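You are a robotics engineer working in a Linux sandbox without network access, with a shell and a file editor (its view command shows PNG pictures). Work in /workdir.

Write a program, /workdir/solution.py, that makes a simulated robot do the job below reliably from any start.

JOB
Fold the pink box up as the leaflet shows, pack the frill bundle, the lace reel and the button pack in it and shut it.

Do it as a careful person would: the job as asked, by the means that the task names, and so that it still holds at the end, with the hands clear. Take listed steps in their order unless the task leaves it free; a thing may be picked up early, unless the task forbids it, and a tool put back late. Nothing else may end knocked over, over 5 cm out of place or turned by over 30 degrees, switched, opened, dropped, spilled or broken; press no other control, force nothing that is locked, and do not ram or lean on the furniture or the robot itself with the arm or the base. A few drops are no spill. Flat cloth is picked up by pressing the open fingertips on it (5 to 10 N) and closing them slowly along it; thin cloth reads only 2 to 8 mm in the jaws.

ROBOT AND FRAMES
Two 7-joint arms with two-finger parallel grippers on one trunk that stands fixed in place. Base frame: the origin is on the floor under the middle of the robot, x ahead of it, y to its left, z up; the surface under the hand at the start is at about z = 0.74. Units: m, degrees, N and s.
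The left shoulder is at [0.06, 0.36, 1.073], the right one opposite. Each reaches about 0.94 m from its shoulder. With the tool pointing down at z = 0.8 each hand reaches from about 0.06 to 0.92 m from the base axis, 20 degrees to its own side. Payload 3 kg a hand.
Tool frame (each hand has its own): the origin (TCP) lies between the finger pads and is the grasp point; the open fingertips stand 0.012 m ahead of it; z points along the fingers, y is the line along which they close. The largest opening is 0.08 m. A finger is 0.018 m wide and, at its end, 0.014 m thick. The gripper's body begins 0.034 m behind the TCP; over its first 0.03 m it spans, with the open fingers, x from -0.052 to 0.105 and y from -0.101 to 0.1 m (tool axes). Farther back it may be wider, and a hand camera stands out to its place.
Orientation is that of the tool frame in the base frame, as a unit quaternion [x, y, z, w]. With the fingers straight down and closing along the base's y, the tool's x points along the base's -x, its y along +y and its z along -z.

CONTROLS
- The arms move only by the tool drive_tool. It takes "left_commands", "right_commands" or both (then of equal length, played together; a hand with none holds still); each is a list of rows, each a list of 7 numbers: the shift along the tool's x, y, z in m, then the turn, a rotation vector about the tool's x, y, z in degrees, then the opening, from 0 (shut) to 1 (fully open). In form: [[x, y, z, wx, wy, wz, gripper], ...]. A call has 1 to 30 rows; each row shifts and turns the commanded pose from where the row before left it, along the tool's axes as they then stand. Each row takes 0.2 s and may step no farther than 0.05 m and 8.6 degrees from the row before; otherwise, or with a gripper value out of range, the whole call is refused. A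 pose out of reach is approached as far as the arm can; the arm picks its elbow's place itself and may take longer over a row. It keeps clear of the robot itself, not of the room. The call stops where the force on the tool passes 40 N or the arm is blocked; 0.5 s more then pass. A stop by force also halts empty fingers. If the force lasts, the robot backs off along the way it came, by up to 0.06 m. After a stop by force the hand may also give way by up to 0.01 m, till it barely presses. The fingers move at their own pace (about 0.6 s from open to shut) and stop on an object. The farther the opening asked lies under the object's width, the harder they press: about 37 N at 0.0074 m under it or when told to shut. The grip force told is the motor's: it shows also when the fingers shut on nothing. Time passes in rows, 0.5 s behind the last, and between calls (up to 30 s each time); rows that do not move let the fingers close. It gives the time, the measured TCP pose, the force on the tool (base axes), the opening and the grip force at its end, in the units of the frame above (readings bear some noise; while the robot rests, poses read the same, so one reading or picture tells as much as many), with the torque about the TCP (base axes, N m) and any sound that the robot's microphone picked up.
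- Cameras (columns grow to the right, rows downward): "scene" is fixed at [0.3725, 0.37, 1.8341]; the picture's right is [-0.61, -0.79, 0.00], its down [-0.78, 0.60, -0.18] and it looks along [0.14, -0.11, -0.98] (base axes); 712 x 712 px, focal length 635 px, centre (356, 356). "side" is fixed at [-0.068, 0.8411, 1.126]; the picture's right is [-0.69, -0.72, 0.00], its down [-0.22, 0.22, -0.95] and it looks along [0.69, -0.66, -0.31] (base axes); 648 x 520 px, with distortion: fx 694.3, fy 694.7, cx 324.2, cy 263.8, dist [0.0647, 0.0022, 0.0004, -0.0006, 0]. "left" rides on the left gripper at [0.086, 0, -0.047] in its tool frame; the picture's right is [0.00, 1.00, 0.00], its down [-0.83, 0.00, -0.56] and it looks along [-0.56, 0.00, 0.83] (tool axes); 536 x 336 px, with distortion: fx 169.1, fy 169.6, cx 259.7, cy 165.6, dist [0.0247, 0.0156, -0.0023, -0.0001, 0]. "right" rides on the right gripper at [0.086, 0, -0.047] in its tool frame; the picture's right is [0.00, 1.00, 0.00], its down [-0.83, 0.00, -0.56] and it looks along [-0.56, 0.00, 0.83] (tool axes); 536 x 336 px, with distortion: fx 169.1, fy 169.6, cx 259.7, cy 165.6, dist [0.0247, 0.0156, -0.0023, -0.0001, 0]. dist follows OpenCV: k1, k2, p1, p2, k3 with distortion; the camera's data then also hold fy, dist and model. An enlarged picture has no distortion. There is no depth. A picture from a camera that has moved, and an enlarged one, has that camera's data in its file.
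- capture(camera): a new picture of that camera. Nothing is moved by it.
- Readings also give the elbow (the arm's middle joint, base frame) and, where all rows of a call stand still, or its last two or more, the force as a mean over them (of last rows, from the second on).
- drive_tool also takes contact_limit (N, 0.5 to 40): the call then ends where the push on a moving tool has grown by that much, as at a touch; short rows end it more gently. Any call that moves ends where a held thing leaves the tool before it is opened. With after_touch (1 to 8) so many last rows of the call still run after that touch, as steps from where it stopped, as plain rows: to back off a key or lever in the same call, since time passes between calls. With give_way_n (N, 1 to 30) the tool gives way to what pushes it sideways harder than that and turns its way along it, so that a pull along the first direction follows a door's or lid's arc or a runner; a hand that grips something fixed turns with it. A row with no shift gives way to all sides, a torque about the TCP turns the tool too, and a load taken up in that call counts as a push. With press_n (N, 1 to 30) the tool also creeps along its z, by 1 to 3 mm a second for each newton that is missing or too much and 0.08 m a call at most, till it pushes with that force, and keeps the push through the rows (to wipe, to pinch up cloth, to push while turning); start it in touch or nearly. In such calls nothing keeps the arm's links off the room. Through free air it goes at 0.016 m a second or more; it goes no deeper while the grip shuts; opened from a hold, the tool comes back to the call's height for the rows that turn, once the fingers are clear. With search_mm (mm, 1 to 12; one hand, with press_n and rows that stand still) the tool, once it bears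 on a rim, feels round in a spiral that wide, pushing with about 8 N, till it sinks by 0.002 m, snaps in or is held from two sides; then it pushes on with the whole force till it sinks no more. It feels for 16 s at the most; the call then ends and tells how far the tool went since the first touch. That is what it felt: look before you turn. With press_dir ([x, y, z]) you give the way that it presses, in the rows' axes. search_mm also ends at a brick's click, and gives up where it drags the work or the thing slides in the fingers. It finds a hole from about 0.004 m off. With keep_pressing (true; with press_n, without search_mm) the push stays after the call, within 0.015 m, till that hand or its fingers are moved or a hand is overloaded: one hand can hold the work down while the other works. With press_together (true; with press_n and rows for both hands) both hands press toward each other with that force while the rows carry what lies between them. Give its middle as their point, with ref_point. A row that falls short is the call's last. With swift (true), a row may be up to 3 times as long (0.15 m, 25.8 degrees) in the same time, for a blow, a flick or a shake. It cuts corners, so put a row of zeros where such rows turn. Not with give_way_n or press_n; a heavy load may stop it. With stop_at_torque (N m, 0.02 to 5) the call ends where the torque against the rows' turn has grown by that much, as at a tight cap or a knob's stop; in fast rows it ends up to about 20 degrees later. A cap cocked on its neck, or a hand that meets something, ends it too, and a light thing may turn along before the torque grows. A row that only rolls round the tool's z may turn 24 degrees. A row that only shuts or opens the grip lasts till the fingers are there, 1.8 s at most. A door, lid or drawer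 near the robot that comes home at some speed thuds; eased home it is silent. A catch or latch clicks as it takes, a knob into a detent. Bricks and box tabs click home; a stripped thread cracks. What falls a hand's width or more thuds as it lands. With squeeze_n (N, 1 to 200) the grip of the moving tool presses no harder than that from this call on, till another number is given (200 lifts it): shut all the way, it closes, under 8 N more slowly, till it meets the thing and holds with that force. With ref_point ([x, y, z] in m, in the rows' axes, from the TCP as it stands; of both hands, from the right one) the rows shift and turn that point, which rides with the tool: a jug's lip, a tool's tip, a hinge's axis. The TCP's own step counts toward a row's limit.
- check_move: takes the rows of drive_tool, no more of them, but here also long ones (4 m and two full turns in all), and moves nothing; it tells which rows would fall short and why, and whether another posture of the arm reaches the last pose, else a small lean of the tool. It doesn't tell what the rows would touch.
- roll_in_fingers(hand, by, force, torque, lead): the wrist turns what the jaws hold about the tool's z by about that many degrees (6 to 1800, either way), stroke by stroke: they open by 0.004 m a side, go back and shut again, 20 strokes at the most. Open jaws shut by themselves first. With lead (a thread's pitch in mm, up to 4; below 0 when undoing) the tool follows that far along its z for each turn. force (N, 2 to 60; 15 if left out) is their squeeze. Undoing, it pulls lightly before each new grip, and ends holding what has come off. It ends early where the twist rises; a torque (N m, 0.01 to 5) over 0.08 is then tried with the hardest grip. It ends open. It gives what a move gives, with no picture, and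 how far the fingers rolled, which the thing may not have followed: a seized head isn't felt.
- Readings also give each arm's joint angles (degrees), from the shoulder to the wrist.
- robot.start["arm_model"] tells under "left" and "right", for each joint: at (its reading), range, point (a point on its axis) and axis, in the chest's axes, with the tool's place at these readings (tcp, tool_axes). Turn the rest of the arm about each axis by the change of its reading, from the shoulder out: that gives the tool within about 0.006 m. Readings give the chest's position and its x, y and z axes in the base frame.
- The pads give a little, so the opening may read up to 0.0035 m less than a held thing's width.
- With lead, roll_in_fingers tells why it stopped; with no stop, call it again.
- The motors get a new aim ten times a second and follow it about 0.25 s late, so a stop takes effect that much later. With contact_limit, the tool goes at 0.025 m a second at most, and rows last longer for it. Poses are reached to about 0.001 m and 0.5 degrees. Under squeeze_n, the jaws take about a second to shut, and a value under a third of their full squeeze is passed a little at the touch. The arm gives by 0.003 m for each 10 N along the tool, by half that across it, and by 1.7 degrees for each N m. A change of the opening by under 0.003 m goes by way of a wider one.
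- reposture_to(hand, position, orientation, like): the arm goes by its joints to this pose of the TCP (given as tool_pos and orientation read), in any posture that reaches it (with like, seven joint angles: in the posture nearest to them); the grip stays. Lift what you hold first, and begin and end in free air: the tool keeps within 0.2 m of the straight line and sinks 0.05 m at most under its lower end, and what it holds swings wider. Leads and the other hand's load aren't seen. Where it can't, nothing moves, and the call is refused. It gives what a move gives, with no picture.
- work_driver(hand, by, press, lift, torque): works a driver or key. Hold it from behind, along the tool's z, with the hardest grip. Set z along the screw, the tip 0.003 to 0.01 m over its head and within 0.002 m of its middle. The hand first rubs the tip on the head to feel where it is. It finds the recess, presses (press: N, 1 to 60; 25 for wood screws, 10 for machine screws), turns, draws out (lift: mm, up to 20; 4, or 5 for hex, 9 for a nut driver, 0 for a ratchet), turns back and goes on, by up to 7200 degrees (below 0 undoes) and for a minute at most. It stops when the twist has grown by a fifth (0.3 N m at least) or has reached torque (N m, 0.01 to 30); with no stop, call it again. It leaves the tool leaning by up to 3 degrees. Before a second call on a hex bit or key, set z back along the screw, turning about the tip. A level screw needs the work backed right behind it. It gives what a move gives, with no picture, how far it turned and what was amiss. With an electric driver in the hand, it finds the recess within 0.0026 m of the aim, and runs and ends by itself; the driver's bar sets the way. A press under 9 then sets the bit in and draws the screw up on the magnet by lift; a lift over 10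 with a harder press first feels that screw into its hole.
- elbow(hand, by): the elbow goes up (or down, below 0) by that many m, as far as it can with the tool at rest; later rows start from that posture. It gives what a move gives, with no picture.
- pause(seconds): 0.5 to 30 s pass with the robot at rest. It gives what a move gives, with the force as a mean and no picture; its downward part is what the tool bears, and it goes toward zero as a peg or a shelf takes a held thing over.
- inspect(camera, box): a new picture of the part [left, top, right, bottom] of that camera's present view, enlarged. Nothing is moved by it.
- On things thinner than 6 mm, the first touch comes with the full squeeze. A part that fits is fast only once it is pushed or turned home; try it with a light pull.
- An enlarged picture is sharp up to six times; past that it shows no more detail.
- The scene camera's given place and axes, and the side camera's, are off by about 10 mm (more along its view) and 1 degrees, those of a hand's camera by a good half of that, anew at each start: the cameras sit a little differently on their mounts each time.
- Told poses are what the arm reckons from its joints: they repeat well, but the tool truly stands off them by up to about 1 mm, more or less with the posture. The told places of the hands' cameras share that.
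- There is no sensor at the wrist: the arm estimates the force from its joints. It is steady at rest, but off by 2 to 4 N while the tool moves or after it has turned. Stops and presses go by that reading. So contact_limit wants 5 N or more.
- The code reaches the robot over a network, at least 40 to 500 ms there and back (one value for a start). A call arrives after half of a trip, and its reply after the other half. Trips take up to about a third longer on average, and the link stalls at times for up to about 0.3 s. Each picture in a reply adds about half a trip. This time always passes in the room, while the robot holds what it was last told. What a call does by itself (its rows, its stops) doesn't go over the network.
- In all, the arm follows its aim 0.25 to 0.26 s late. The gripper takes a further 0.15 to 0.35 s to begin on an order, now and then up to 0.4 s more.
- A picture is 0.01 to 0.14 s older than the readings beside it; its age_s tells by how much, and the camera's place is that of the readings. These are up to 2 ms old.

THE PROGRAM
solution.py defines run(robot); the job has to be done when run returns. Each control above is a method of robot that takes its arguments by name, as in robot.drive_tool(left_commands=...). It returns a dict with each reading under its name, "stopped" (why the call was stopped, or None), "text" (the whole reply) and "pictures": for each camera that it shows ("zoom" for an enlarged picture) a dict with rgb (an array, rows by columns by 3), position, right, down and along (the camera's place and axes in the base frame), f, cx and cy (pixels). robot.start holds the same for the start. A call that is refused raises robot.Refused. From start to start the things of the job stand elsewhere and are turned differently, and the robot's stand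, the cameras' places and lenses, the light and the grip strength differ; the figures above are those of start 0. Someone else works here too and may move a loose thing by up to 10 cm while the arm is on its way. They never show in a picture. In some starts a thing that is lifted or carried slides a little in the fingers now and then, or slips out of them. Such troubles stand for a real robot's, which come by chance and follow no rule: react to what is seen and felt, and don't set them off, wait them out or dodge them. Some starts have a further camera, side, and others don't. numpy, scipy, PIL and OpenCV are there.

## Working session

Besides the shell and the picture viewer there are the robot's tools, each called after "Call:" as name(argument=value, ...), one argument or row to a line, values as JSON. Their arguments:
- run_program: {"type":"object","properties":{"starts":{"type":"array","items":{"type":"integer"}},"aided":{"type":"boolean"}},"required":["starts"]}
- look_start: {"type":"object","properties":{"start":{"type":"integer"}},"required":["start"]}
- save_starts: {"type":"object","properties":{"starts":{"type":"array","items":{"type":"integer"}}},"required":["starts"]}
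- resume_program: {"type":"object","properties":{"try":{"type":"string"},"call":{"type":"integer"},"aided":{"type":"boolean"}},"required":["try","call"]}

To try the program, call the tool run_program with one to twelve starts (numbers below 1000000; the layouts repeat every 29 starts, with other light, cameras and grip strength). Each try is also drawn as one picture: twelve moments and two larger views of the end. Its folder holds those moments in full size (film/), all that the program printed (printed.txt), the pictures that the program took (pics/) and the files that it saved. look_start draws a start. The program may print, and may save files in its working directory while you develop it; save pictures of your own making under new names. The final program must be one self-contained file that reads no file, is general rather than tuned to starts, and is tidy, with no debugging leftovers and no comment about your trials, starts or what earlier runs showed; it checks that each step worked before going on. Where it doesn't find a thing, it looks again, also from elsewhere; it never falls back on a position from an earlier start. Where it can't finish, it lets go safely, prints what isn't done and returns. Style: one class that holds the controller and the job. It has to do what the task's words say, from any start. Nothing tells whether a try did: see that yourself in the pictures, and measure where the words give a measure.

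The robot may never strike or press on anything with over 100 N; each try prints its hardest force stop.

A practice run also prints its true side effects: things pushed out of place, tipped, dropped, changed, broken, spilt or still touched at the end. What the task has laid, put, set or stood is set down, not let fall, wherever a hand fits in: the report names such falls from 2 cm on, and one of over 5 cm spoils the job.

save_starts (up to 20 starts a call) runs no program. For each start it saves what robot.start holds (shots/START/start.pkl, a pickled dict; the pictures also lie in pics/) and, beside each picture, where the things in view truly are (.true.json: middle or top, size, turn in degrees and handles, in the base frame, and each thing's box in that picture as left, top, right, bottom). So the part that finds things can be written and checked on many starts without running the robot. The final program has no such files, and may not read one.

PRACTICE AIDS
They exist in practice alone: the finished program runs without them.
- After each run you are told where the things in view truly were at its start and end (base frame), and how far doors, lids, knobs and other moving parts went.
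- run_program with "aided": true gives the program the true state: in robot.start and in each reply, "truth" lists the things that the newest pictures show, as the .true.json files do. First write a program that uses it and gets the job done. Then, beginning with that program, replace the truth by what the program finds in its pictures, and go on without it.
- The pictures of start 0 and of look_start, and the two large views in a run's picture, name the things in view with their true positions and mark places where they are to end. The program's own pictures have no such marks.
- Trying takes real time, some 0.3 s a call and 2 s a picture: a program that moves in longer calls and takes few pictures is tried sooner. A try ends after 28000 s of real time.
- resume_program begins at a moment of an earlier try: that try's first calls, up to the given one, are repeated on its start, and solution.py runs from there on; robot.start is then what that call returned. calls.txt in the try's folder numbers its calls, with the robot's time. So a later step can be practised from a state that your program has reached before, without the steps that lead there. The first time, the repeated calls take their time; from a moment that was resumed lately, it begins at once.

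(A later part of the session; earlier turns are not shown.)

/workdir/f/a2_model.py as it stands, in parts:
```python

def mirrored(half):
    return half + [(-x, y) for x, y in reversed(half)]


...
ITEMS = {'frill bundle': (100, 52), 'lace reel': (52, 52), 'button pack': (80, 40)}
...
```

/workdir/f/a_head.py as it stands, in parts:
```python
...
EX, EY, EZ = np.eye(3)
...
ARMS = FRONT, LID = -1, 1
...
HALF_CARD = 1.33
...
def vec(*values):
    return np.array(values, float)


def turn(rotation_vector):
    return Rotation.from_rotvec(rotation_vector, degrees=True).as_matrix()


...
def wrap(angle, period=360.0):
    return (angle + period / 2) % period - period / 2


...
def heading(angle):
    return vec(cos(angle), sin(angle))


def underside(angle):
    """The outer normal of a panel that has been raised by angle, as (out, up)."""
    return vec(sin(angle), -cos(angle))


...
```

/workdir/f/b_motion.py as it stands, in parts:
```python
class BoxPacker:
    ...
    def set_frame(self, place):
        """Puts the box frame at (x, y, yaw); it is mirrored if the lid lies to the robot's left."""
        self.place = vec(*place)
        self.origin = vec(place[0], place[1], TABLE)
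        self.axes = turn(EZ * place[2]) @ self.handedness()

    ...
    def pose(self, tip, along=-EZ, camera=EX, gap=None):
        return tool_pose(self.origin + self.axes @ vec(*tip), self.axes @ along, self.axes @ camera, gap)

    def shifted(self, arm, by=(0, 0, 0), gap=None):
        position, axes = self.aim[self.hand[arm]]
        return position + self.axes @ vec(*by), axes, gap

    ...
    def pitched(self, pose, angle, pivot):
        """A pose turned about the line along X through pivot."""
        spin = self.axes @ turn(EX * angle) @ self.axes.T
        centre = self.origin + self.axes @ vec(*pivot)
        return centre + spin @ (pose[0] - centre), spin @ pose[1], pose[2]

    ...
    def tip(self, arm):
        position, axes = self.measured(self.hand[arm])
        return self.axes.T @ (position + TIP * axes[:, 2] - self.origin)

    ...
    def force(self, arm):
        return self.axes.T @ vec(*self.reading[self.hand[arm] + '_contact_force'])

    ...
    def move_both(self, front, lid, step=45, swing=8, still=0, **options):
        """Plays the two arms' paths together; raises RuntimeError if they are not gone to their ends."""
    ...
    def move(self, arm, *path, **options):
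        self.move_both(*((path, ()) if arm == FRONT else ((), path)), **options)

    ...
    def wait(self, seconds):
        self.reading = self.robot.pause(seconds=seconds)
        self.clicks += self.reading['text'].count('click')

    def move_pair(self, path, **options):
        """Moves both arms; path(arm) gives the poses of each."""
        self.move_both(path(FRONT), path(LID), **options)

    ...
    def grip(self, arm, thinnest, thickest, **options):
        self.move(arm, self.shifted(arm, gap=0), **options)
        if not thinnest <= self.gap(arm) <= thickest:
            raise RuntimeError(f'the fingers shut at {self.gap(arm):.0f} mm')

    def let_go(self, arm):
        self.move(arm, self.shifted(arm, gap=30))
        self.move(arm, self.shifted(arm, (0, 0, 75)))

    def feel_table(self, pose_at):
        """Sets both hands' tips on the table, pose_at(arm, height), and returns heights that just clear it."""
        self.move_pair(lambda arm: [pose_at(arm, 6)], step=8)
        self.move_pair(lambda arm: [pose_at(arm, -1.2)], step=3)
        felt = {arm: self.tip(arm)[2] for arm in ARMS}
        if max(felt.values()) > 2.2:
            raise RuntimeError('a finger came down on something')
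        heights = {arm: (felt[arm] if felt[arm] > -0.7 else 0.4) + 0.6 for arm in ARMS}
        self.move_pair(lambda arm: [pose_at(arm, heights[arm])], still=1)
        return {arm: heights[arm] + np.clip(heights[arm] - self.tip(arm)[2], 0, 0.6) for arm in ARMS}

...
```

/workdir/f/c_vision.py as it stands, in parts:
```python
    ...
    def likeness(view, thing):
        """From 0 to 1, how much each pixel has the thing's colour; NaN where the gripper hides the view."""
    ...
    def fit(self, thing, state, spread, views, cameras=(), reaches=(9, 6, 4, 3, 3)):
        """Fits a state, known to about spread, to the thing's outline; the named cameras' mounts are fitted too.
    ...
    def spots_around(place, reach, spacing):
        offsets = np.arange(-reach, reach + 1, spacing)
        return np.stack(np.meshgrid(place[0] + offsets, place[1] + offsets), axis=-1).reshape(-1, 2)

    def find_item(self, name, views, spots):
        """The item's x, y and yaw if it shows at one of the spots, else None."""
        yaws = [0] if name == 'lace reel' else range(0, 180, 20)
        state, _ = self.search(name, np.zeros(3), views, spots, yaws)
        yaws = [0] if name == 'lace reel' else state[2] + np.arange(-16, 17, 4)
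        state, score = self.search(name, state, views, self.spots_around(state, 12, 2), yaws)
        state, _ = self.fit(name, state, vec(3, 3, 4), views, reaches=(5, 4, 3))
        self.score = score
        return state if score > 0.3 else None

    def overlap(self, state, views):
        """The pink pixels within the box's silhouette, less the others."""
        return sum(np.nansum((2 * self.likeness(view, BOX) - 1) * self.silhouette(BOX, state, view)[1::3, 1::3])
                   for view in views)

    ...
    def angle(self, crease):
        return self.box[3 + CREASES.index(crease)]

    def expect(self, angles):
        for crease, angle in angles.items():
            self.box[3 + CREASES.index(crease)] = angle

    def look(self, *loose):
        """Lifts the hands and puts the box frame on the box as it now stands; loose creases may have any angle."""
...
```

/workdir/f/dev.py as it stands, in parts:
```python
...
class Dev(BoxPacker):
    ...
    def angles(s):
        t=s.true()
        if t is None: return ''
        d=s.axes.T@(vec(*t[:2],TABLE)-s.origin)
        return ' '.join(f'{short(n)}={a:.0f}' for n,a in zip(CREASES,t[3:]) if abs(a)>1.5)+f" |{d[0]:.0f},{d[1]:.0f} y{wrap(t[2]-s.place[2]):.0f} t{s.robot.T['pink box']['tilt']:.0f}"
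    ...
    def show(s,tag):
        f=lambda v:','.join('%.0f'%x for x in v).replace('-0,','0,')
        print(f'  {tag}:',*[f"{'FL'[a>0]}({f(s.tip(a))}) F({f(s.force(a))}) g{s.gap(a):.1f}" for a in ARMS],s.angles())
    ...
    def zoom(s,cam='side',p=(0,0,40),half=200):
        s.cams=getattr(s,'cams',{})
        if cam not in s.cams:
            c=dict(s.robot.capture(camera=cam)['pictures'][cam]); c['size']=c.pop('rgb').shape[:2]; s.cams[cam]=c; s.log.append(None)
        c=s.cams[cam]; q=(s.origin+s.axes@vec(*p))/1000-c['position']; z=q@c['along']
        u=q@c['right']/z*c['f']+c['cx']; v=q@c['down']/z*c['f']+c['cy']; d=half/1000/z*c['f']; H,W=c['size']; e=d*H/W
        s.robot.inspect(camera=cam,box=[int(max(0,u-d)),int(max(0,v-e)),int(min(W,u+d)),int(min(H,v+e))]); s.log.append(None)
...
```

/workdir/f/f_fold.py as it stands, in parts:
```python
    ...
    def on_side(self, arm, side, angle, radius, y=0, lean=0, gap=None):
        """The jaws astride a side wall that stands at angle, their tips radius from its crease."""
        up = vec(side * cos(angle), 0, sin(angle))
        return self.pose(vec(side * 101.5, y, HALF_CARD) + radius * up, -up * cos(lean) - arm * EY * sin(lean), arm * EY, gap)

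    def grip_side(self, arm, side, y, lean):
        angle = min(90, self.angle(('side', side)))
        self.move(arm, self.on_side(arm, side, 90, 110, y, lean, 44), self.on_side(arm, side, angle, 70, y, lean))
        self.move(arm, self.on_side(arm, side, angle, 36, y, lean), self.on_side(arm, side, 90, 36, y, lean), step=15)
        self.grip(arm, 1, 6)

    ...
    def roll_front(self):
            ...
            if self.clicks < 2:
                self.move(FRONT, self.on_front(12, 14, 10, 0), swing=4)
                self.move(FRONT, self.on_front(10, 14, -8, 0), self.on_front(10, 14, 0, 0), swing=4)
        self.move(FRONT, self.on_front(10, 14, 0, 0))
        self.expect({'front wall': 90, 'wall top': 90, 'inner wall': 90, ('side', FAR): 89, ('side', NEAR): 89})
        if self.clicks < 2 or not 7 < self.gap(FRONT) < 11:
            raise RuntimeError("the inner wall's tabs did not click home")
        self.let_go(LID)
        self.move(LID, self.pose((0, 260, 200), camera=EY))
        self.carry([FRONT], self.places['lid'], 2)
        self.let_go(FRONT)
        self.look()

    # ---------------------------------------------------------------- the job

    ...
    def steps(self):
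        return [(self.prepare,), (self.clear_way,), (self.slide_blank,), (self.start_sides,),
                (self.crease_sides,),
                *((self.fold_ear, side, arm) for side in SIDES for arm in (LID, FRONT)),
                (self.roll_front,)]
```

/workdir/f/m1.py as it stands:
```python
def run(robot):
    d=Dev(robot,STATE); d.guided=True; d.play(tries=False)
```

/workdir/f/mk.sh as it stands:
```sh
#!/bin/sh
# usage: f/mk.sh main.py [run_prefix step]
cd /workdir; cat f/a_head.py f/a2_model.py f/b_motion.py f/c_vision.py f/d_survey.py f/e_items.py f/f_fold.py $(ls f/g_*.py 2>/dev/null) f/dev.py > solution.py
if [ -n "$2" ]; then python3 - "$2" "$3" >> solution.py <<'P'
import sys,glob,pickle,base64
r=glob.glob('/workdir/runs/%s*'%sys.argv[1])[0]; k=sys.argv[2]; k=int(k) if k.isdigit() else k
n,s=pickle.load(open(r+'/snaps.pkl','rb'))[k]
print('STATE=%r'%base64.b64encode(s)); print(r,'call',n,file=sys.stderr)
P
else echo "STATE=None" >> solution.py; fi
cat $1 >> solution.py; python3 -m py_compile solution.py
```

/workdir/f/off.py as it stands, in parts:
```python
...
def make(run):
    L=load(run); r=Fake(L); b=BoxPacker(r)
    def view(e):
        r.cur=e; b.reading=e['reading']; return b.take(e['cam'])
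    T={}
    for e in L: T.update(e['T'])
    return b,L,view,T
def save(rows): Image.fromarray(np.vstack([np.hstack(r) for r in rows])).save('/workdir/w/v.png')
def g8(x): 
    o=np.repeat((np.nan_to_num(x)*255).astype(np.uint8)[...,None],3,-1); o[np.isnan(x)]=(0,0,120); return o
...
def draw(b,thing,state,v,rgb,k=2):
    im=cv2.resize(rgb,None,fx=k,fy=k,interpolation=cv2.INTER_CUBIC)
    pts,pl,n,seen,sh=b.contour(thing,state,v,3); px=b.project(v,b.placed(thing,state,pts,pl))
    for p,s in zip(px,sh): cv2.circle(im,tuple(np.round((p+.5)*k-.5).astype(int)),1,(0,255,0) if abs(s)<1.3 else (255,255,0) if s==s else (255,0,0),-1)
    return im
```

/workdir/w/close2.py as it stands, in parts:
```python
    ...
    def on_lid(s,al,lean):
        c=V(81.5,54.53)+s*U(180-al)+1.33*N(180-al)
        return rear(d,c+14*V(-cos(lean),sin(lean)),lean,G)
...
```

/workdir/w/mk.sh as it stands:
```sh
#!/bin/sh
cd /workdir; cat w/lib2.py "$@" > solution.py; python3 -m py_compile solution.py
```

Call:
resume_program(
  try="038_start9",
  call=52,
  aided=true,
)

```text
start 9: the program ran to its end; ended at 108 s after 6 calls; force stops 0; side effects: none; picture: runs/039_start9/film.png
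truly, at the start (base frame, m): pink box middle [0.565, 0.156, 0.741], turned 149.0 degrees; frill bundle middle [0.526, 0.456, 0.75], turned -107.0 degrees; pink box inside top [0.564, 0.155, 0.743], turned 149.0 degrees; lace reel middle [0.509, -0.227, 0.75], turned 30.0 degrees; button pack middle [0.643, -0.34, 0.75], turned -81.0 degrees; pink box right front ear middle [0.512, 0.315, 0.741], turned to -0.0 degrees (shut 90.0, open 0.0); pink box right side middle [0.456, 0.223, 0.741], turned to 0.0 degrees (shut 90.0, open 0.0); pink box front wall middle [0.621, 0.249, 0.741], turned to -0.0 degrees (shut 90.0, open 0.0); pink box wall top middle [0.637, 0.274, 0.741], turned to -0.0 degrees (shut 90.0, open 0.0); pink box inner wall middle [0.652, 0.299, 0.741], turned to -0.0 degrees (shut 90.0, open 0.0); pink box left lid wing middle [0.554, -0.088, 0.741], turned to 0.0 degrees (shut 90.0, open 0.0); pink box right back ear middle [0.4, 0.131, 0.741], turned to 0.0 degrees (shut 90.0, open 0.0); pink box lid flap middle [0.404, -0.108, 0.741], turned to 0.0 degrees (shut 90.0, open 0.0); pink box lid middle [0.455, -0.024, 0.741], turned to -0.0 degrees (shut 90.0, open 0.0); pink box back wall middle [0.509, 0.064, 0.741], turned to -0.0 degrees (shut 90.0, open 0.0); pink box left back ear middle [0.618, -0.002, 0.741], turned to 0.0 degrees (shut 90.0, open 0.0)
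truly, at the end (base frame, m): pink box middle [0.565, 0.156, 0.741], turned 149.0 degrees; frill bundle middle [0.526, 0.456, 0.75], turned -107.0 degrees; pink box inside top [0.564, 0.155, 0.743], turned 149.0 degrees; lace reel middle [0.51, -0.371, 0.75], turned 29.0 degrees; button pack middle [0.609, -0.384, 0.75], turned -89.0 degrees; pink box lid flap middle [0.404, -0.108, 0.741], turned to 0.0 degrees (shut 90.0, open 0.0); pink box inner wall middle [0.652, 0.299, 0.741], turned to -0.0 degrees (shut 90.0, open 0.0); pink box wall top middle [0.637, 0.274, 0.741], turned to -0.0 degrees (shut 90.0, open 0.0); pink box front wall middle [0.621, 0.249, 0.741], turned to -0.0 degrees (shut 90.0, open 0.0); pink box lid middle [0.455, -0.024, 0.741], turned to -0.0 degrees (shut 90.0, open 0.0); pink box left front ear middle [0.73, 0.181, 0.741], turned to -0.0 degrees (shut 90.0, open 0.0); pink box right front ear middle [0.512, 0.315, 0.741], turned to -0.0 degrees (shut 90.0, open 0.0); pink box right lid wing middle [0.353, 0.034, 0.741], turned to 0.0 degrees (shut 90.0, open 0.0); pink box left lid wing middle [0.554, -0.088, 0.741], turned to 0.0 degrees (shut 90.0, open 0.0); pink box back wall middle [0.509, 0.064, 0.741], turned to -0.0 degrees (shut 90.0, open 0.0); pink box left side middle [0.674, 0.09, 0.741], turned to 0.0 degrees (shut 90.0, open 0.0)
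truly, parts that move: pink box right front ear turns from 90 (shut) to 0 (open) degrees: -0 at the start, -0 to -0 on the way, -0 at the end; pink box right side turns from 90 (shut) to 0 (open) degrees: 0 at the start, 0 to 0 on the way, 0 at the end; pink box front wall turns from 90 (shut) to 0 (open) degrees: -0 at the start, -0 to -0 on the way, -0 at the end; pink box wall top turns from 90 (shut) to 0 (open) degrees: -0 at the start, -0 to -0 on the way, -0 at the end; pink box inner wall turns from 90 (shut) to 0 (open) degrees: -0 at the start, -0 to -0 on the way, -0 at the end; pink box left lid wing turns from 90 (shut) to 0 (open) degrees: 0 at the start, 0 to 0 on the way, 0 at the end; pink box right back ear turns from 90 (shut) to 0 (open) degrees: 0 at the start, 0 to 0 on the way, 0 at the end; pink box lid flap turns from 90 (shut) to 0 (open) degrees: 0 at the start, 0 to 0 on the way, 0 at the end
t: 99.7
left_tool_pos: [0.6799, 0.3404, 0.7584]
left_orientation: [0.872, 0.49, -0.001, 0.0]
left_contact_force: [-1.9, 2.2, -1.5]
left_wrist_torque: [-0.19, 0.44, -0.21]
left_finger_gap: 0.08
left_finger_force: 0.2
left_joint angles: [15.0, 42.1, -12.9, 108.6, 17.0, 31.2, -130.6]
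left_elbow: [0.327, 0.308, 1.2538]
right_tool_pos: [0.3805, -0.1449, 0.7584]
right_orientation: [-0.487, 0.873, 0.0, 0.001]
right_contact_force: [-2.2, -2.6, 0.1]
right_wrist_torque: [0.03, -0.12, -0.04]
right_finger_gap: 0.0795
right_finger_force: 0.0
right_joint angles: [29.9, 20.1, 2.0, 155.4, -8.7, 4.5, -17.9]
right_elbow: [0.2199, -0.2649, 1.342]
left joints allow a turn about the tool's z of: [120.0, -270.0]
right joints allow a turn about the tool's z of: [190.0, -240.0]
chest position: [-0.0001, 0.0, 1.073]
chest axes: [[1.0, 0.0, 0.0001], [0.0, 1.0, 0.0], [-0.0001, 0.0, 1.0]]
  1: F(-3,-217,5) F(2,-1,-2) g80.0 L(3,353,5) F(1,3,0) g79.5  |0,0 y-0 t0
[  -3.  -217.5    5.3] [  3.1 352.8   5.3] [0.16, -0.05, -0.05]
  2: F(-3,-217,4) F(2,-1,-2) g80.0 L(3,353,4) F(0,1,-0) g79.5  |0,0 y-0 t0
[  -3.2 -217.4    4.3] [  3.2 353.    4. ] [0.06, 0.07, 0.07]
  3: F(-2,-217,3) F(3,-2,-2) g80.0 L(3,353,3) F(0,6,-0) g79.5  |0,0 y-0 t0
[  -2.4 -217.4    3. ] [  3.3 352.8   2.6] [0.56, -0.24, 0.03]
  4: F(-3,-217,1) F(3,-2,-1) g80.0 L(3,353,2) F(0,3,-2) g79.5  |0,0 y-0 t0
[  -2.9 -216.7    1.4] [  3.3 352.5   1.7] [0.14, 0.06, 0.05]
  5: F(-3,-217,1) F(3,-1,-0) g80.0 L(3,353,1) F(2,4,2) g79.5  |0,0 y-0 t0
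[  -2.7 -216.8    0.6] [  3.1 352.6   0.5] [0.22, -0.16, -0.02]
  6: F(-3,-217,1) F(2,0,2) g79.8 L(3,353,1) F(1,5,4) g79.5  |0,0 y-0 t0
[  -3.3 -216.8    0.5] [  3.1 352.6   0.5] [0.32, -0.23, -0.03]
```

View /workdir/w/v.png

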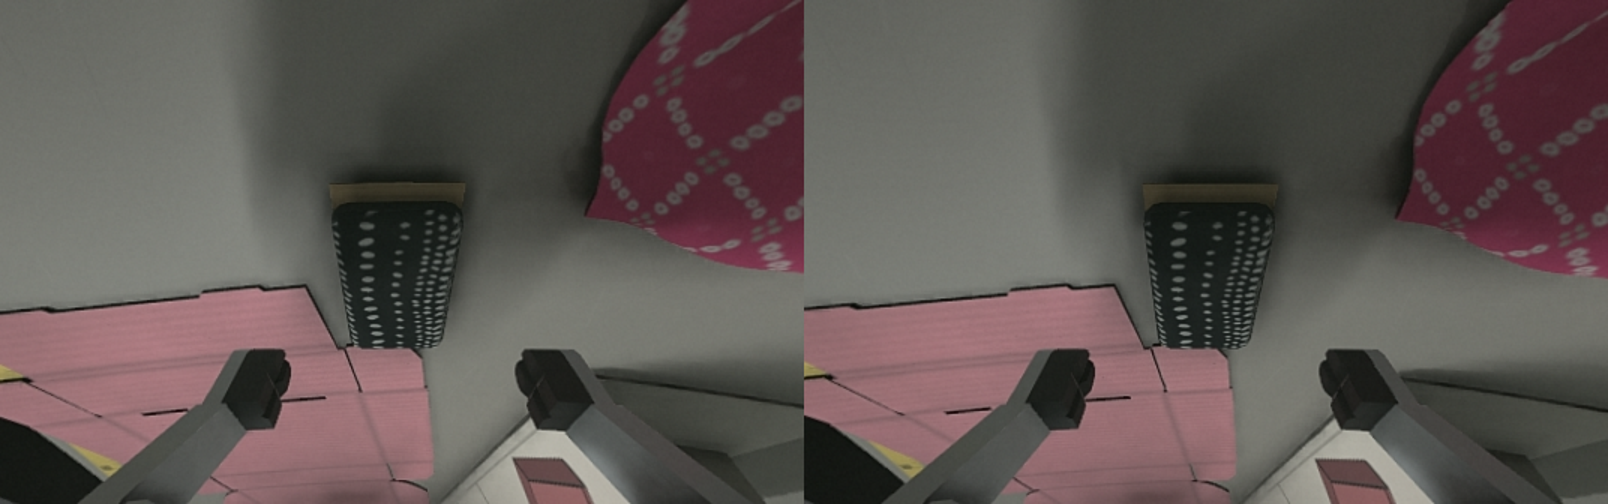

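```bash
cd /workdir; cat > f/m2.py <<'E'
def run(robot):
    d=Dev(robot); d.set_frame((565,156,149)); top={a:d.shifted(a) for a in ARMS}
    for step in (3,3,3,1.5,1.5,1.5,1,1,5):
        try: d.move_pair(lambda arm:[d.shifted(arm,(0,0,-7.6))],step=step); r='ok'
        except RuntimeError as e: r=str(e)[:40]
        print(step,r,d.tip(1),d.force(1),d.force(-1))
        d.move_pair(lambda arm:[top[arm]],step=3)
E
f/mk.sh f/m2.py; cat f/data.py; cat > f/t11.py <<'E'
from off import *
b,L,view,T=make('038_start20'); b.white=L[-1]['white']; b.mounts=L[-1]['mounts']; b.hand=L[-1]['hand']
rows=[]
for e in L[-2:]:
    v=view(e); t=T['frill bundle']; t=vec(t['centre'][0]*1000,t['centre'][1]*1000,t['yaw'])
    f=b.find_item('frill bundle',[v],b.spots_around(t,50,7)); print(f-t,b.score)
    lk=g8(b.likeness(v,'frill bundle'))
    rows.append([draw(b,'frill bundle',s,v,im,3)[200:800,500:1100] for s,im in ((t,e['pic']['rgb']),(f,lk))])
save(rows)
E
cd f; python3 t11.py
```

```text
import glob,pickle,numpy as np
from PIL import Image
def load(run):
    log=pickle.load(open(run+'/log.pkl','rb'))
    fs=[f for f in sorted(glob.glob(run+'/pics/*.png')) if not f.split('/')[-1].startswith('000')]
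    assert len(fs)==len(log),(len(fs),len(log))
    fs=[f for e,f in zip(log,fs) if e]; log=[e for e in log if e]
    for e,f in zip(log,fs):
        e['pic']['rgb']=np.array(Image.open(f).convert('RGB')); t=e['truth']
        e['T']={x['name']:x for x in ((t['things'] if isinstance(t,dict) else t) or [])}
    return logTraceback (most recent call last):
  File "/workdir/f/t11.py", line 2, in <module>
    b,L,view,T=make('038_start20'); b.white=L[-1]['white']; b.mounts=L[-1]['mounts']; b.hand=L[-1]['hand']
               ~~~~^^^^^^^^^^^^^^^
  File "/workdir/f/off.py", line 12, in make
    L=load(run); r=Fake(L); b=BoxPacker(r)
  File "/workdir/f/data.py", line 4, in load
    log=pickle.load(open(run+'/log.pkl','rb'))
                    ~~~~^^^^^^^^^^^^^^^^^^^^^
FileNotFoundError: [Errno 2] No such file or directory: '038_start20/log.pkl'
```

Call:
resume_program(
  try="038_start9",
  call=52,
)

```text
start 9: the program ran to its end; ended at 131 s after 18 calls; force stops 1, the hardest at 40 N; side effects: none; picture: runs/040_start9/film.png
truly, at the start (base frame, m): pink box middle [0.565, 0.156, 0.741], turned 149.0 degrees; frill bundle middle [0.526, 0.456, 0.75], turned -107.0 degrees; pink box inside top [0.564, 0.155, 0.743], turned 149.0 degrees; lace reel middle [0.509, -0.227, 0.75], turned 30.0 degrees; button pack middle [0.643, -0.34, 0.75], turned -81.0 degrees; pink box right front ear middle [0.512, 0.315, 0.741], turned to -0.0 degrees (shut 90.0, open 0.0); pink box right side middle [0.456, 0.223, 0.741], turned to 0.0 degrees (shut 90.0, open 0.0); pink box front wall middle [0.621, 0.249, 0.741], turned to -0.0 degrees (shut 90.0, open 0.0); pink box wall top middle [0.637, 0.274, 0.741], turned to -0.0 degrees (shut 90.0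, open 0.0); pink box inner wall middle [0.652, 0.299, 0.741], turned to -0.0 degrees (shut 90.0, open 0.0); pink box left lid wing middle [0.554, -0.088, 0.741], turned to 0.0 degrees (shut 90.0, open 0.0); pink box right back ear middle [0.4, 0.131, 0.741], turned to 0.0 degrees (shut 90.0, open 0.0); pink box lid flap middle [0.404, -0.108, 0.741], turned to 0.0 degrees (shut 90.0, open 0.0); pink box lid middle [0.455, -0.024, 0.741], turned to -0.0 degrees (shut 90.0, open 0.0); pink box back wall middle [0.509, 0.064, 0.741], turned to -0.0 degrees (shut 90.0, open 0.0); pink box left back ear middle [0.618, -0.002, 0.741], turned to 0.0 degrees (shut 90.0, open 0.0)
truly, at the end (base frame, m): pink box middle [0.565, 0.156, 0.741], turned 149.0 degrees; frill bundle middle [0.526, 0.456, 0.75], turned -107.0 degrees; pink box inside top [0.564, 0.155, 0.743], turned 149.0 degrees; lace reel middle [0.51, -0.371, 0.75], turned 29.0 degrees; button pack middle [0.609, -0.384, 0.75], turned -89.0 degrees; pink box lid flap middle [0.404, -0.108, 0.741], turned to 0.0 degrees (shut 90.0, open 0.0); pink box inner wall middle [0.652, 0.299, 0.741], turned to -0.0 degrees (shut 90.0, open 0.0); pink box wall top middle [0.637, 0.274, 0.741], turned to -0.0 degrees (shut 90.0, open 0.0); pink box front wall middle [0.621, 0.249, 0.741], turned to -0.0 degrees (shut 90.0, open 0.0); pink box lid middle [0.455, -0.024, 0.741], turned to -0.0 degrees (shut 90.0, open 0.0); pink box left front ear middle [0.73, 0.181, 0.741], turned to -0.0 degrees (shut 90.0, open 0.0); pink box right front ear middle [0.512, 0.315, 0.741], turned to -0.0 degrees (shut 90.0, open 0.0); pink box right lid wing middle [0.353, 0.034, 0.741], turned to 0.0 degrees (shut 90.0, open 0.0);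 pink box left lid wing middle [0.554, -0.088, 0.741], turned to 0.0 degrees (shut 90.0, open 0.0); pink box back wall middle [0.509, 0.064, 0.741], turned to -0.0 degrees (shut 90.0, open 0.0); pink box left side middle [0.674, 0.09, 0.741], turned to 0.0 degrees (shut 90.0, open 0.0)
truly, parts that move: pink box right front ear turns from 90 (shut) to 0 (open) degrees: -0 at the start, -0 to -0 on the way, -0 at the end; pink box right side turns from 90 (shut) to 0 (open) degrees: 0 at the start, 0 to 0 on the way, 0 at the end; pink box front wall turns from 90 (shut) to 0 (open) degrees: -0 at the start, -0 to -0 on the way, -0 at the end; pink box wall top turns from 90 (shut) to 0 (open) degrees: -0 at the start, -0 to -0 on the way, -0 at the end; pink box inner wall turns from 90 (shut) to 0 (open) degrees: -0 at the start, -0 to -0 on the way, -0 at the end; pink box left lid wing turns from 90 (shut) to 0 (open) degrees: 0 at the start, 0 to 0 on the way, 0 at the end; pink box right back ear turns from 90 (shut) to 0 (open) degrees: 0 at the start, 0 to 0 on the way, 0 at the end; pink box lid flap turns from 90 (shut) to 0 (open) degrees: 0 at the start, 0 to 0 on the way, 0 at the end
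  STOP 1: F(-3,-218,1) F(3,-1,-0) g80.0 L(3,353,1) F(1,1,1) g79.5 
    []
3 stopped in row 3 (right hand): the force [  3.  353.    0.8] [0.8 1.2 0.9] [ 2.9 -0.6 -0.3]
3 ok [  3.2 352.8   0.5] [3.1 3.6 5. ] [ 1.7 -0.3  1.8]
3 ok [  3.1 352.6   0.7] [0.5 1.9 1. ] [ 2.1 -1.7  2.2]
1.5 ok [  3.  353.2   0.3] [0.9 2.5 3.1] [ 2.7 -0.6  3.8]
1.5 ok [  3.1 352.7   0.3] [0.5 4.  4.1] [ 2.7 -0.4  3.2]
1.5 ok [  3.2 352.5   0.4] [2.8 2.6 3.7] [2.6 1.5 5.4]
1 ok [  3.1 352.5   0.5] [2.6 4.7 6.2] [ 2.5 -0.4  3.2]
1 ok [  3.3 352.7   0.6] [2.4 2.6 3.3] [3.7 0.6 2.5]
5 ok [  3.5 352.5   0.5] [1.7 2.6 5.6] [ 1.4 -0.4  4.4]
```

View /workdir/w/v.png

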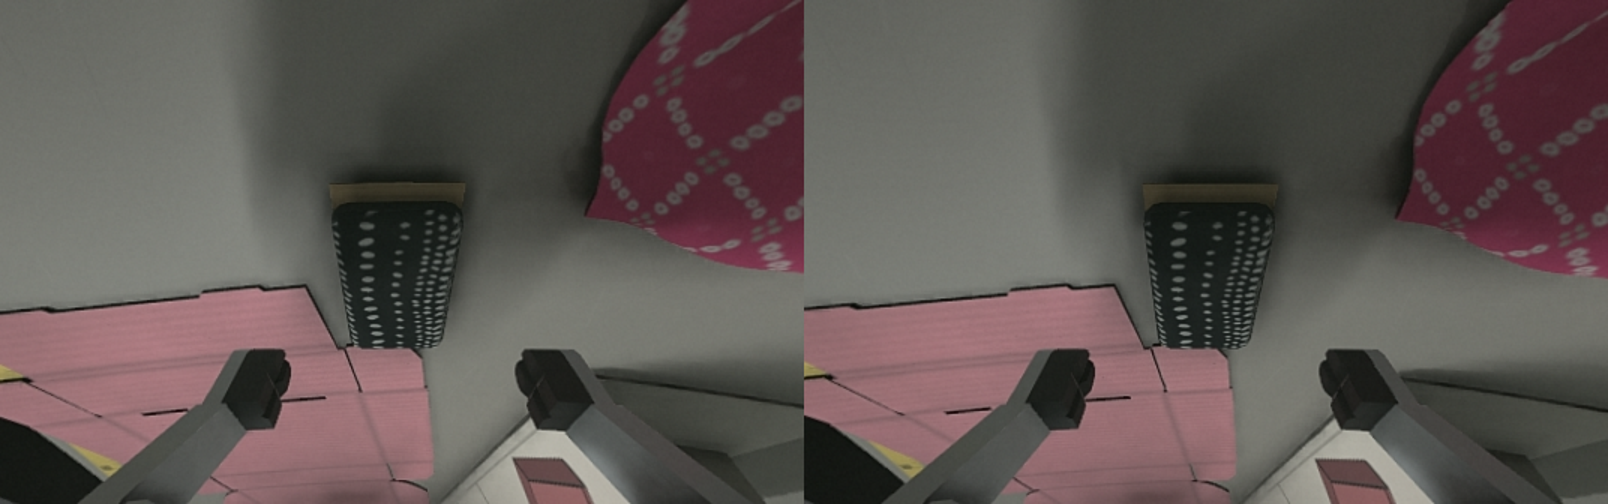

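```bash
cd /workdir/f; sed -i "s#make('038_start20')#make('/workdir/runs/038_start20')#" t11.py; python3 t11.py; cat t9.py | head -40
```

```text
[-1.6  1.6  0.9] 0.8927422132736555
[-4.7 13.2  2.5] 0.801044399185974
exec(open('/workdir/f/off.py').read())
ims=[]
for run in sorted(glob.glob('runs/035*')):
    b,L,view,T=make(run); V=[view(e) for e in L[:11]]; t=truebox(L[2]['T']); close=V[3:11]
    b.hand=L[10]['hand']; st=np.r_[t,np.zeros(14)]
    st,_=b.fit(BOX,st,FLAT_SPREAD,close[:4],HANDS); e4=err(st,t); m4=np.r_[b.mounts['left'],b.mounts['right']]
    st,_=b.fit(BOX,st,FLAT_SPREAD,close,HANDS,(9,6,4,3,3,3))
    print(run[-7:],e4,err(st,t),np.round([b.borne_out(BOX,st,[v])*100 for v in close]).astype(int),[len(b.contour(BOX,st,v,3)[-1]) for v in close])
    print('   ',m4,'\n   ',np.r_[b.mounts['left'],b.mounts['right']])
    if run.endswith('t9'): ims=[draw(b,BOX,st,v,e['pic']['rgb'],1) for v,e in zip(close,L[3:11])]
save([ims[0::2][1:],ims[1::2][1:]])
```

View /workdir/w/v.png

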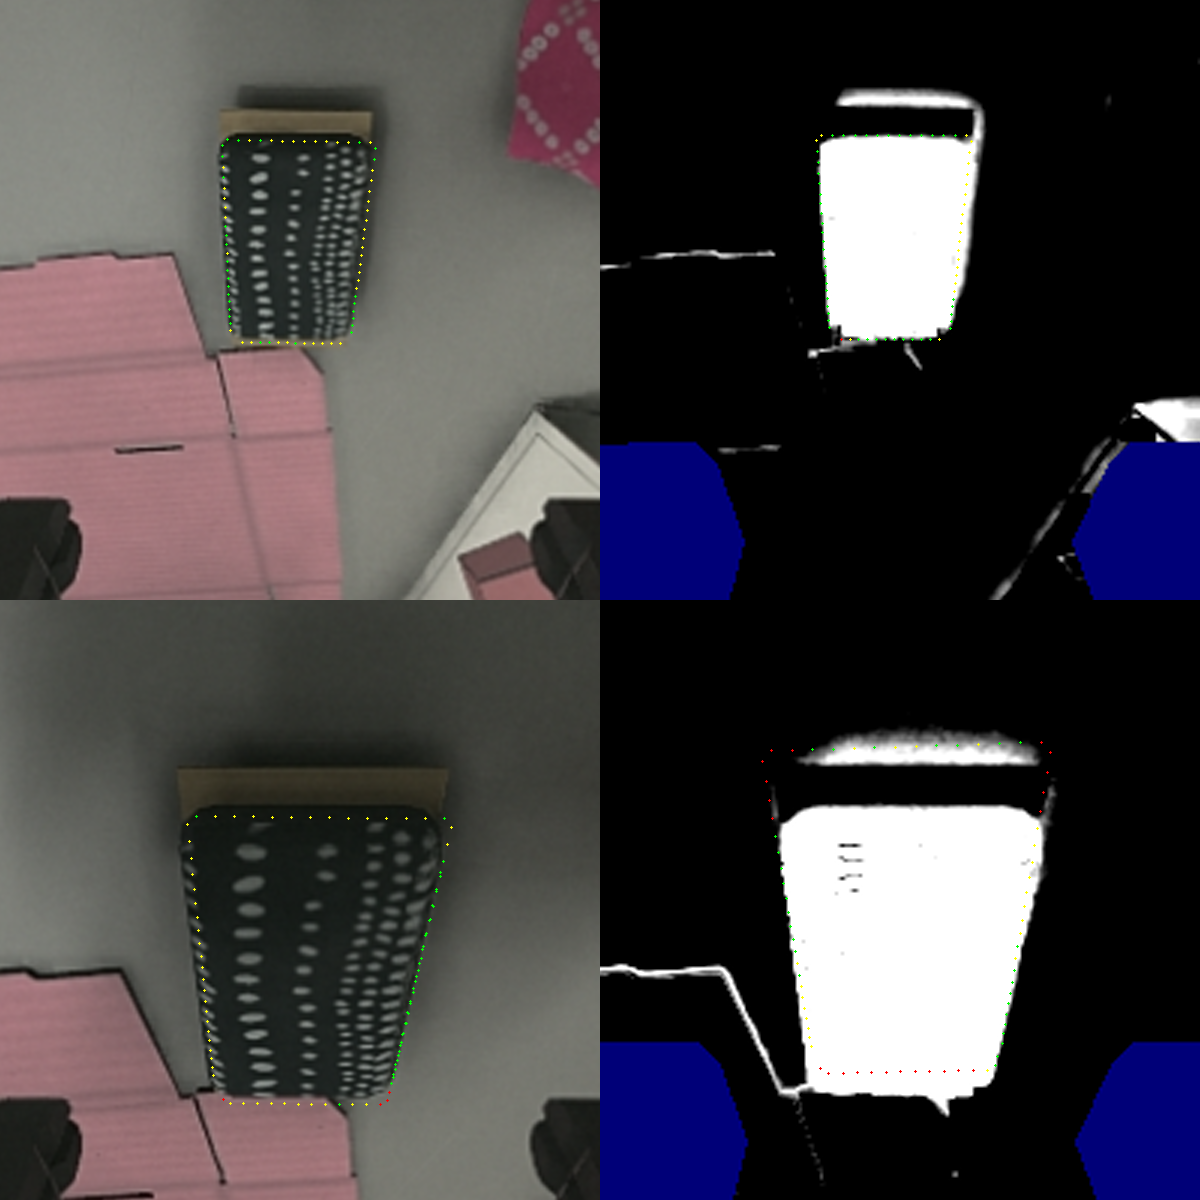

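```bash
cd /workdir; python3 - <<'E'
p='f/c_vision.py'; s=open(p).read()
s=s.replace("""        state, _ = self.fit(name, state, vec(3, 3, 4), views, reaches=(5, 4, 3))
        self.score = score
        return state if score > 0.3 else None
""","""        self.score = score
        if score < 0.3:
            return None
        fits = [self.fit(name, state + (*along * heading(state[2]), 0), vec(3, 3, 4), views, reaches=(5, 4, 3))
                for along in (0, -7, 7)]
        return max(fits, key=lambda found: found[1])[0]
""")
open(p,'w').write(s)
p='f/b_motion.py'; s=open(p).read()
s=s.replace("""[pose_at(arm, 6)], step=8)
        self.move_pair(lambda arm: [pose_at(arm, -1.2)], step=3)""","""[pose_at(arm, 5)], step=8)
        self.move_pair(lambda arm: [pose_at(arm, -1.2)], step=0.8)""")
open(p,'w').write(s)
E
cat > f/t12.py <<'E'
from off import *
import time
res={n:[] for n in ITEMS}; t0=time.time()
for run in sorted(glob.glob('/workdir/runs/03[3-8]*')):
    try: b,L,view,T=make(run)
    except Exception: continue
    for e in L:
        if e['cam']=='scene' or 'mounts' not in e: continue
        b.white=e['white']; b.mounts=e['mounts']; b.hand=e['hand']
        z=e['pic']['position'][2]*1000-740
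        for n in e.get('sought',[]):
            if z<200 and n in e['T'] and e['tag']=='clear_way':
                t=e['T'][n]; t=vec(t['centre'][0]*1000,t['centre'][1]*1000,t['yaw']); v=view(e)
                f=b.find_item(n,[v],b.spots_around(t+(2,3,0),50,7))
                if f is None: print(run[-11:],n,'none'); continue
                d=turn(EZ*-t[2])[:2,:2]@(f-t)[:2]; res[n].append([*d,wrap(f[2]-t[2],180)*(n!='lace reel'),z])
for n,r in res.items():
    r=np.array(r); print(n,len(r),'rms',np.sqrt((r[:,:3]**2).mean(0)),'max',np.abs(r[:,:3]).max(0))
print(time.time()-t0)
E
cd f; python3 t12.py; cd ..; f/mk.sh f/m1.py
```

```text
frill bundle 26 rms [2.6 1.6 1.3] max [4.7 4.  2.9]
lace reel 13 rms [1.8 0.8 0. ] max [2.4 1.6 0. ]
button pack 12 rms [2.4 0.7 0.2] max [5.4 1.6 0.4]
4.982704162597656
```

```bash
cd /workdir; python3 - <<'E'
p='f/a_head.py'; s=open(p).read()
s=s.replace('''def mirrored(half):''','''def on_lid(back, lid, along, out=0):
    """Y and Z of the place along the lid from its crease and out from its middle plane, at these creases' angles."""
    return vec(81.5, HALF_CARD) + 53.2 * heading(back) + along * heading(back + lid) + out * underside(back + lid)


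def mirrored(half):''')
open(p,'w').write(s)
p='f/f_fold.py'; s=open(p).read()
a=s.index("    # ---------------------------------------------------------------- the job")
job=s[a:]; s=s[:a].rstrip()+'\n'
s=s.replace("self.move(LID, self.pose((0, 260, 200), camera=EY))","self.move(LID, self.pose((0, 260, 200), camera=EY))")
open(p,'w').write(s)
job=job.replace("                (self.roll_front,)]","                (self.roll_front,), (self.fold_back_and_flap,)]")
open('f/g_z.py','w').write('\n'+job)
open('f/g_lid.py','w').write('''
    # ---------------------------------------------------------------- back wall, flap and wings

    def fold_back_and_flap(self):
        """Tips the box to pinch the lid's flap, raises the back wall by it, and then bends the flap over."""
        def at(back, lid, angle, gap=None, away=14):
            y, z = on_lid(back, lid, 153) + away * heading(angle)
            return self.pose((30, y, z), -vec(0, *heading(angle)), gap=gap)

        def tipped(pose, part=1):
            return self.pitched(pose, 10 * part, (0, -83, 0))

        self.grip_side(FRONT, FAR, -45, 25)
        hold, parts = self.on_side(FRONT, FAR, 90, 36, -45, 25), np.linspace(0, 1, 6)[1:]
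        self.move(FRONT, tipped(hold), swing=3)
        self.move(LID, tipped(at(18, 0, 45, 72, 90)), tipped(at(-4.5, 0, 35, 72, 60)))
        self.move(LID, tipped(at(-4.5, 0, 35)), step=15)
        self.zoom(p=(0,150,60),half=300); self.show('in')
        self.grip(LID, 1, 6)
        self.move_both([tipped(hold, 1 - part) for part in parts],
                       [tipped(at(25 * part - 4.5, 5 * part, 35 + 20 * part), 1 - part) for part in parts])
        self.move(LID, *(at(back, min(back / 4, 10), 42 + 0.7 * back) for back in np.linspace(25, 88, 14)))
        self.zoom(p=(0,100,100),half=300); self.show('up')
        self.wait(3)
        self.move(LID, *(at(back, back / 10, 100) for back in np.linspace(80, 0, 13)))
        self.move(LID, at(0, 0, 104), at(0, 0, 108))
        self.zoom(p=(0,150,60),half=300); self.show('down')
        self.wait(6)
        self.move(LID, *(at(back, 0, angle) for back, angle in zip(np.linspace(0, 20, 8), np.linspace(100, 82, 8))))
        self.move(LID, self.shifted(LID, gap=30), still=3)
        self.move(LID, at(20, 0, 82, away=110))
        self.let_go(FRONT)
        self.expect({'back wall': 25, 'flap': 60})
        self.look('back wall', 'lid', 'flap')
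        self.zoom(p=(0,150,60),half=300); self.show('end')
        if self.angle('flap') < 45:
            raise RuntimeError('the flap did not stay folded')
''')
E
f/mk.sh f/m1.py
```

```text
(no output)
```

Call:
run_program(
  starts=[9,20],
  aided=true,
)

```text
start 9: the program ran to its end; ended at 109 s after 56 calls; force stops 1, the hardest at 40 N; side effects: box inner is still touched; box flap is still touched; picture: runs/041_start9/film.png
truly, at the start (base frame, m): pink box middle [0.565, 0.156, 0.741], turned 149.0 degrees; frill bundle middle [0.526, 0.456, 0.75], turned -107.0 degrees; pink box inside top [0.564, 0.155, 0.743], turned 149.0 degrees; lace reel middle [0.509, -0.227, 0.75], turned 30.0 degrees; button pack middle [0.643, -0.34, 0.75], turned -81.0 degrees; pink box right front ear middle [0.512, 0.315, 0.741], turned to -0.0 degrees (shut 90.0, open 0.0); pink box right side middle [0.456, 0.223, 0.741], turned to 0.0 degrees (shut 90.0, open 0.0); pink box front wall middle [0.621, 0.249, 0.741], turned to -0.0 degrees (shut 90.0, open 0.0); pink box wall top middle [0.637, 0.274, 0.741], turned to -0.0 degrees (shut 90.0, open 0.0); pink box inner wall middle [0.652, 0.299, 0.741], turned to -0.0 degrees (shut 90.0, open 0.0); pink box left lid wing middle [0.554, -0.088, 0.741], turned to 0.0 degrees (shut 90.0, open 0.0); pink box right back ear middle [0.4, 0.131, 0.741], turned to 0.0 degrees (shut 90.0, open 0.0); pink box lid flap middle [0.404, -0.108, 0.741], turned to 0.0 degrees (shut 90.0, open 0.0); pink box lid middle [0.455, -0.024, 0.741], turned to -0.0 degrees (shut 90.0, open 0.0); pink box back wall middle [0.509, 0.064, 0.741], turned to -0.0 degrees (shut 90.0, open 0.0); pink box left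 back ear middle [0.618, -0.002, 0.741], turned to 0.0 degrees (shut 90.0, open 0.0)
truly, at the end (base frame, m): pink box middle [0.548, 0.139, 0.742], turned 155.0 degrees; frill bundle middle [0.526, 0.456, 0.75], turned -107.0 degrees; pink box inside top [0.547, 0.138, 0.743], turned 155.0 degrees; lace reel middle [0.508, -0.371, 0.75], turned 30.0 degrees; button pack middle [0.604, -0.384, 0.75], turned -90.0 degrees; pink box lid flap middle [0.415, -0.14, 0.742], turned to -0.0 degrees (shut 90.0, open 0.0); pink box inner wall middle [0.62, 0.291, 0.742], turned to 0.3 degrees (shut 90.0, open 0.0); pink box wall top middle [0.607, 0.264, 0.742], turned to 0.3 degrees (shut 90.0, open 0.0); pink box front wall middle [0.595, 0.237, 0.742], turned to 0.2 degrees (shut 90.0, open 0.0); pink box lid middle [0.457, -0.051, 0.742], turned to 0.1 degrees (shut 90.0, open 0.0); pink box left front ear middle [0.71, 0.181, 0.742], turned to 0.0 degrees (shut 90.0, open 0.0); pink box right front ear middle [0.479, 0.291, 0.742], turned to 0.0 degrees (shut 90.0, open 0.0); pink box left lid wing middle [0.562, -0.105, 0.742], turned to 0.0 degrees (shut 90.0, open 0.0); pink box right lid wing middle [0.35, -0.004, 0.742], turned to -0.0 degrees (shut 90.0, open 0.0); pink box back wall middle [0.502, 0.042, 0.741], turned to 0.0 degrees (shut 90.0, open 0.0); pink box left side middle [0.664, 0.084, 0.742], turned to 0.0 degrees (shut 90.0, open 0.0)
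truly, parts that move: pink box right front ear turns from 90 (shut) to 0 (open) degrees: -0 at the start, -0 to -0 on the way, 0 at the end; pink box right side turns from 90 (shut) to 0 (open) degrees: 0 at the start, 0 to 0 on the way, 0 at the end; pink box front wall turns from 90 (shut) to 0 (open) degrees: -0 at the start, -0 to 0.2 on the way, 0.2 at the end; pink box wall top turns from 90 (shut) to 0 (open) degrees: -0 at the start, -0 to 0.3 on the way, 0.3 at the end; pink box inner wall turns from 90 (shut) to 0 (open) degrees: -0 at the start, -0 to 0.3 on the way, 0.3 at the end; pink box left lid wing turns from 90 (shut) to 0 (open) degrees: 0 at the start, 0 to 0 on the way, 0 at the end; pink box right back ear turns from 90 (shut) to 0 (open) degrees: 0 at the start, 0 to 0 on the way, 0 at the end; pink box lid flap turns from 90 (shut) to 0 (open) degrees: 0 at the start, 0 to 0 on the way, -0 at the end
0 prepar;   frill z368 0.86 e[ 2.7 -0.4  1.3]
1 clear_; 2 slide_;   STOP 56: F(-126,-282,3) F(3,-4,-1) g80.0 L(113,208,2) F(2,5,-2) g80.0  |-33,-100 y-25 t0
    []
FAILED stopped in row 7 (right hand): the force on the tool passed its limit at 40 N (the readings are from after the stop); the commanded pose is now the measured one
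t 109.0 calls 56 bench [np.float64(515.0), np.float64(515.0)]  |-33,-100 y-25 t0

start 20: the program ran to its end; ended at 335 s after 186 calls; force stops 0; side effects: box front is still touched; box inner is still touched; box right side is still touched; picture: runs/041_start20/film.png
truly, at the start (base frame, m): pink box middle [0.426, 0.13, 0.741], turned -160.0 degrees; frill bundle middle [0.494, 0.364, 0.75], turned 103.0 degrees; pink box inside top [0.427, 0.129, 0.743], turned -160.0 degrees; lace reel middle [0.596, -0.277, 0.75], turned -36.0 degrees; button pack middle [0.466, -0.29, 0.75], turned 88.0 degrees; pink box lid flap middle [0.533, -0.16, 0.741], turned to 0.0 degrees (shut 90.0, open 0.0); pink box lid middle [0.499, -0.068, 0.741], turned to 0.0 degrees (shut 90.0, open 0.0); box leaflet middle [0.744, 0.097, 0.873], turned -86.0 degrees; pink box left front ear middle [0.509, 0.276, 0.741], turned to -0.0 degrees (shut 90.0, open 0.0); pink box left side middle [0.546, 0.175, 0.741], turned to 0.0 degrees (shut 90.0, open 0.0); pink box right lid wing middle [0.39, -0.112, 0.741], turned to 0.0 degrees (shut 90.0, open 0.0); pink box left lid wing middle [0.61, -0.03, 0.741], turned to 0.0 degrees (shut 90.0, open 0.0); pink box back wall middle [0.463, 0.029, 0.741], turned to -0.0 degrees (shut 90.0, open 0.0); pink box left back ear middle [0.583, 0.074, 0.741], turned to 0.0 degrees (shut 90.0, open 0.0); pink box right back ear middle [0.343, -0.015, 0.741], turned to 0.0 degrees (shut 90.0, open 0.0); pink scarf middle [0.695, 0.508, 0.758], its own corners [[0.734, 0.483, 0.741], [0.795, 0.59, 0.741], [0.6, 0.601, 0.741], [0.566, 0.441, 0.741]], 37% lying open
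truly, at the end (base frame, m): pink box middle [0.444, 0.039, 0.743], turned -179.0 degrees; frill bundle middle [0.439, 0.462, 0.75], turned 89.0 degrees; pink box inside top [0.444, 0.037, 0.745], turned -179.0 degrees; lace reel middle [0.47, -0.401, 0.75], turned -156.0 degrees; button pack middle [0.449, -0.49, 0.75], turned 0.0 degrees; pink box inner wall middle [0.443, 0.103, 0.771], turned to 59.5 degrees (shut 90.0, open 0.0); pink box front wall middle [0.443, 0.12, 0.77], turned to 90.3 degrees (shut 90.0, open 0.0); pink box wall top middle [0.443, 0.116, 0.796], turned to 97.2 degrees (shut 90.0, open 0.0); pink box right back ear middle [0.373, -0.045, 0.769], turned to 81.9 degrees (shut 90.0, open 0.0); pink box left front ear middle [0.515, 0.118, 0.77], turned to 89.9 degrees (shut 90.0, open 0.0); pink box right side middle [0.343, 0.037, 0.769], turned to 90.1 degrees (shut 90.0, open 0.0); pink box right front ear middle [0.371, 0.116, 0.769], turned to 89.8 degrees (shut 90.0, open 0.0); pink box left side middle [0.545, 0.04, 0.77], turned to 90.2 degrees (shut 90.0, open 0.0); pink box back wall middle [0.446, -0.069, 0.743], turned to -0.1 degrees (shut 90.0, open 0.0); pink box left back ear middle [0.518, -0.042, 0.77], turned to 82.5 degrees (shut 90.0, open 0.0); pink box right lid wing middle [0.33, -0.177, 0.742], turned to 0.5 degrees (shut 90.0, open 0.0)
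truly, parts that move: pink box lid flap turns from 90 (shut) to 0 (open) degrees: 0 at the start, 0 to 0 on the way, 0 at the end; pink box lid turns from 90 (shut) to 0 (open) degrees: 0 at the start, -0.1 to 1.5 on the way, 0.1 at the end; pink box left front ear turns from 90 (shut) to 0 (open) degrees: -0 at the start, -8.4 to 142.4 on the way, 89.9 at the end; pink box left side turns from 90 (shut) to 0 (open) degrees: 0 at the start, 0 to 140.2 on the way, 90.2 at the end; pink box right lid wing turns from 90 (shut) to 0 (open) degrees: 0 at the start, 0 to 0.5 on the way, 0.5 at the end; pink box left lid wing turns from 90 (shut) to 0 (open) degrees: 0 at the start, 0 to 0.3 on the way, 0.3 at the end; pink box back wall turns from 90 (shut) to 0 (open) degrees: -0 at the start, -0.4 to 12 on the way, -0.1 at the end; pink box left back ear turns from 90 (shut) to 0 (open) degrees: 0 at the start, -8.6 to 143.8 on the way, 82.5 at the end
0 prepar;   frill z368 0.76 e[-4.3  1.2  0.2]
1 clear_;   frill z368 0.74 e[-5.6  1.7  0.5]
  lace  none 0.14
  lace  none 0.14
  frill z368 0.77 e[-5.   1.9 -2. ]
  frill z368 0.82 e[-3.1  1.8 -1.9]
2 slide_; 3 start_; 4 crease; 5 fold_e;   look 0.99 e[-1.6 -0.6  0.3] eFb=83/83 
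6 fold_e; 7 fold_e;   look 0.99 e[-1.9 -0.9 -0.2] eNb=83/82 
8 fold_e; 9 roll_f;   STOP 186: F(-21,-70,19) F(-1,1,-1) g25.5 L(102,46,38) F(-1,-1,1) g2.4 fw=90 wt=97 iw=60 sF=90 eFf=90 eFb=82 sN=90 eNf=90 eNb=82 |0,-0 y-0 t0
    []
FAILED stopped in row 5 (left hand): the held thing left the tool; the commanded pose is now the measured one
t 335.1 calls 186 bench [np.float64(445.0), np.float64(445.0)] fw=90 wt=97 iw=60 sF=90 eFf=90 eFb=82 sN=90 eNf=90 eNb=82 |0,-0 y-0 t0
```

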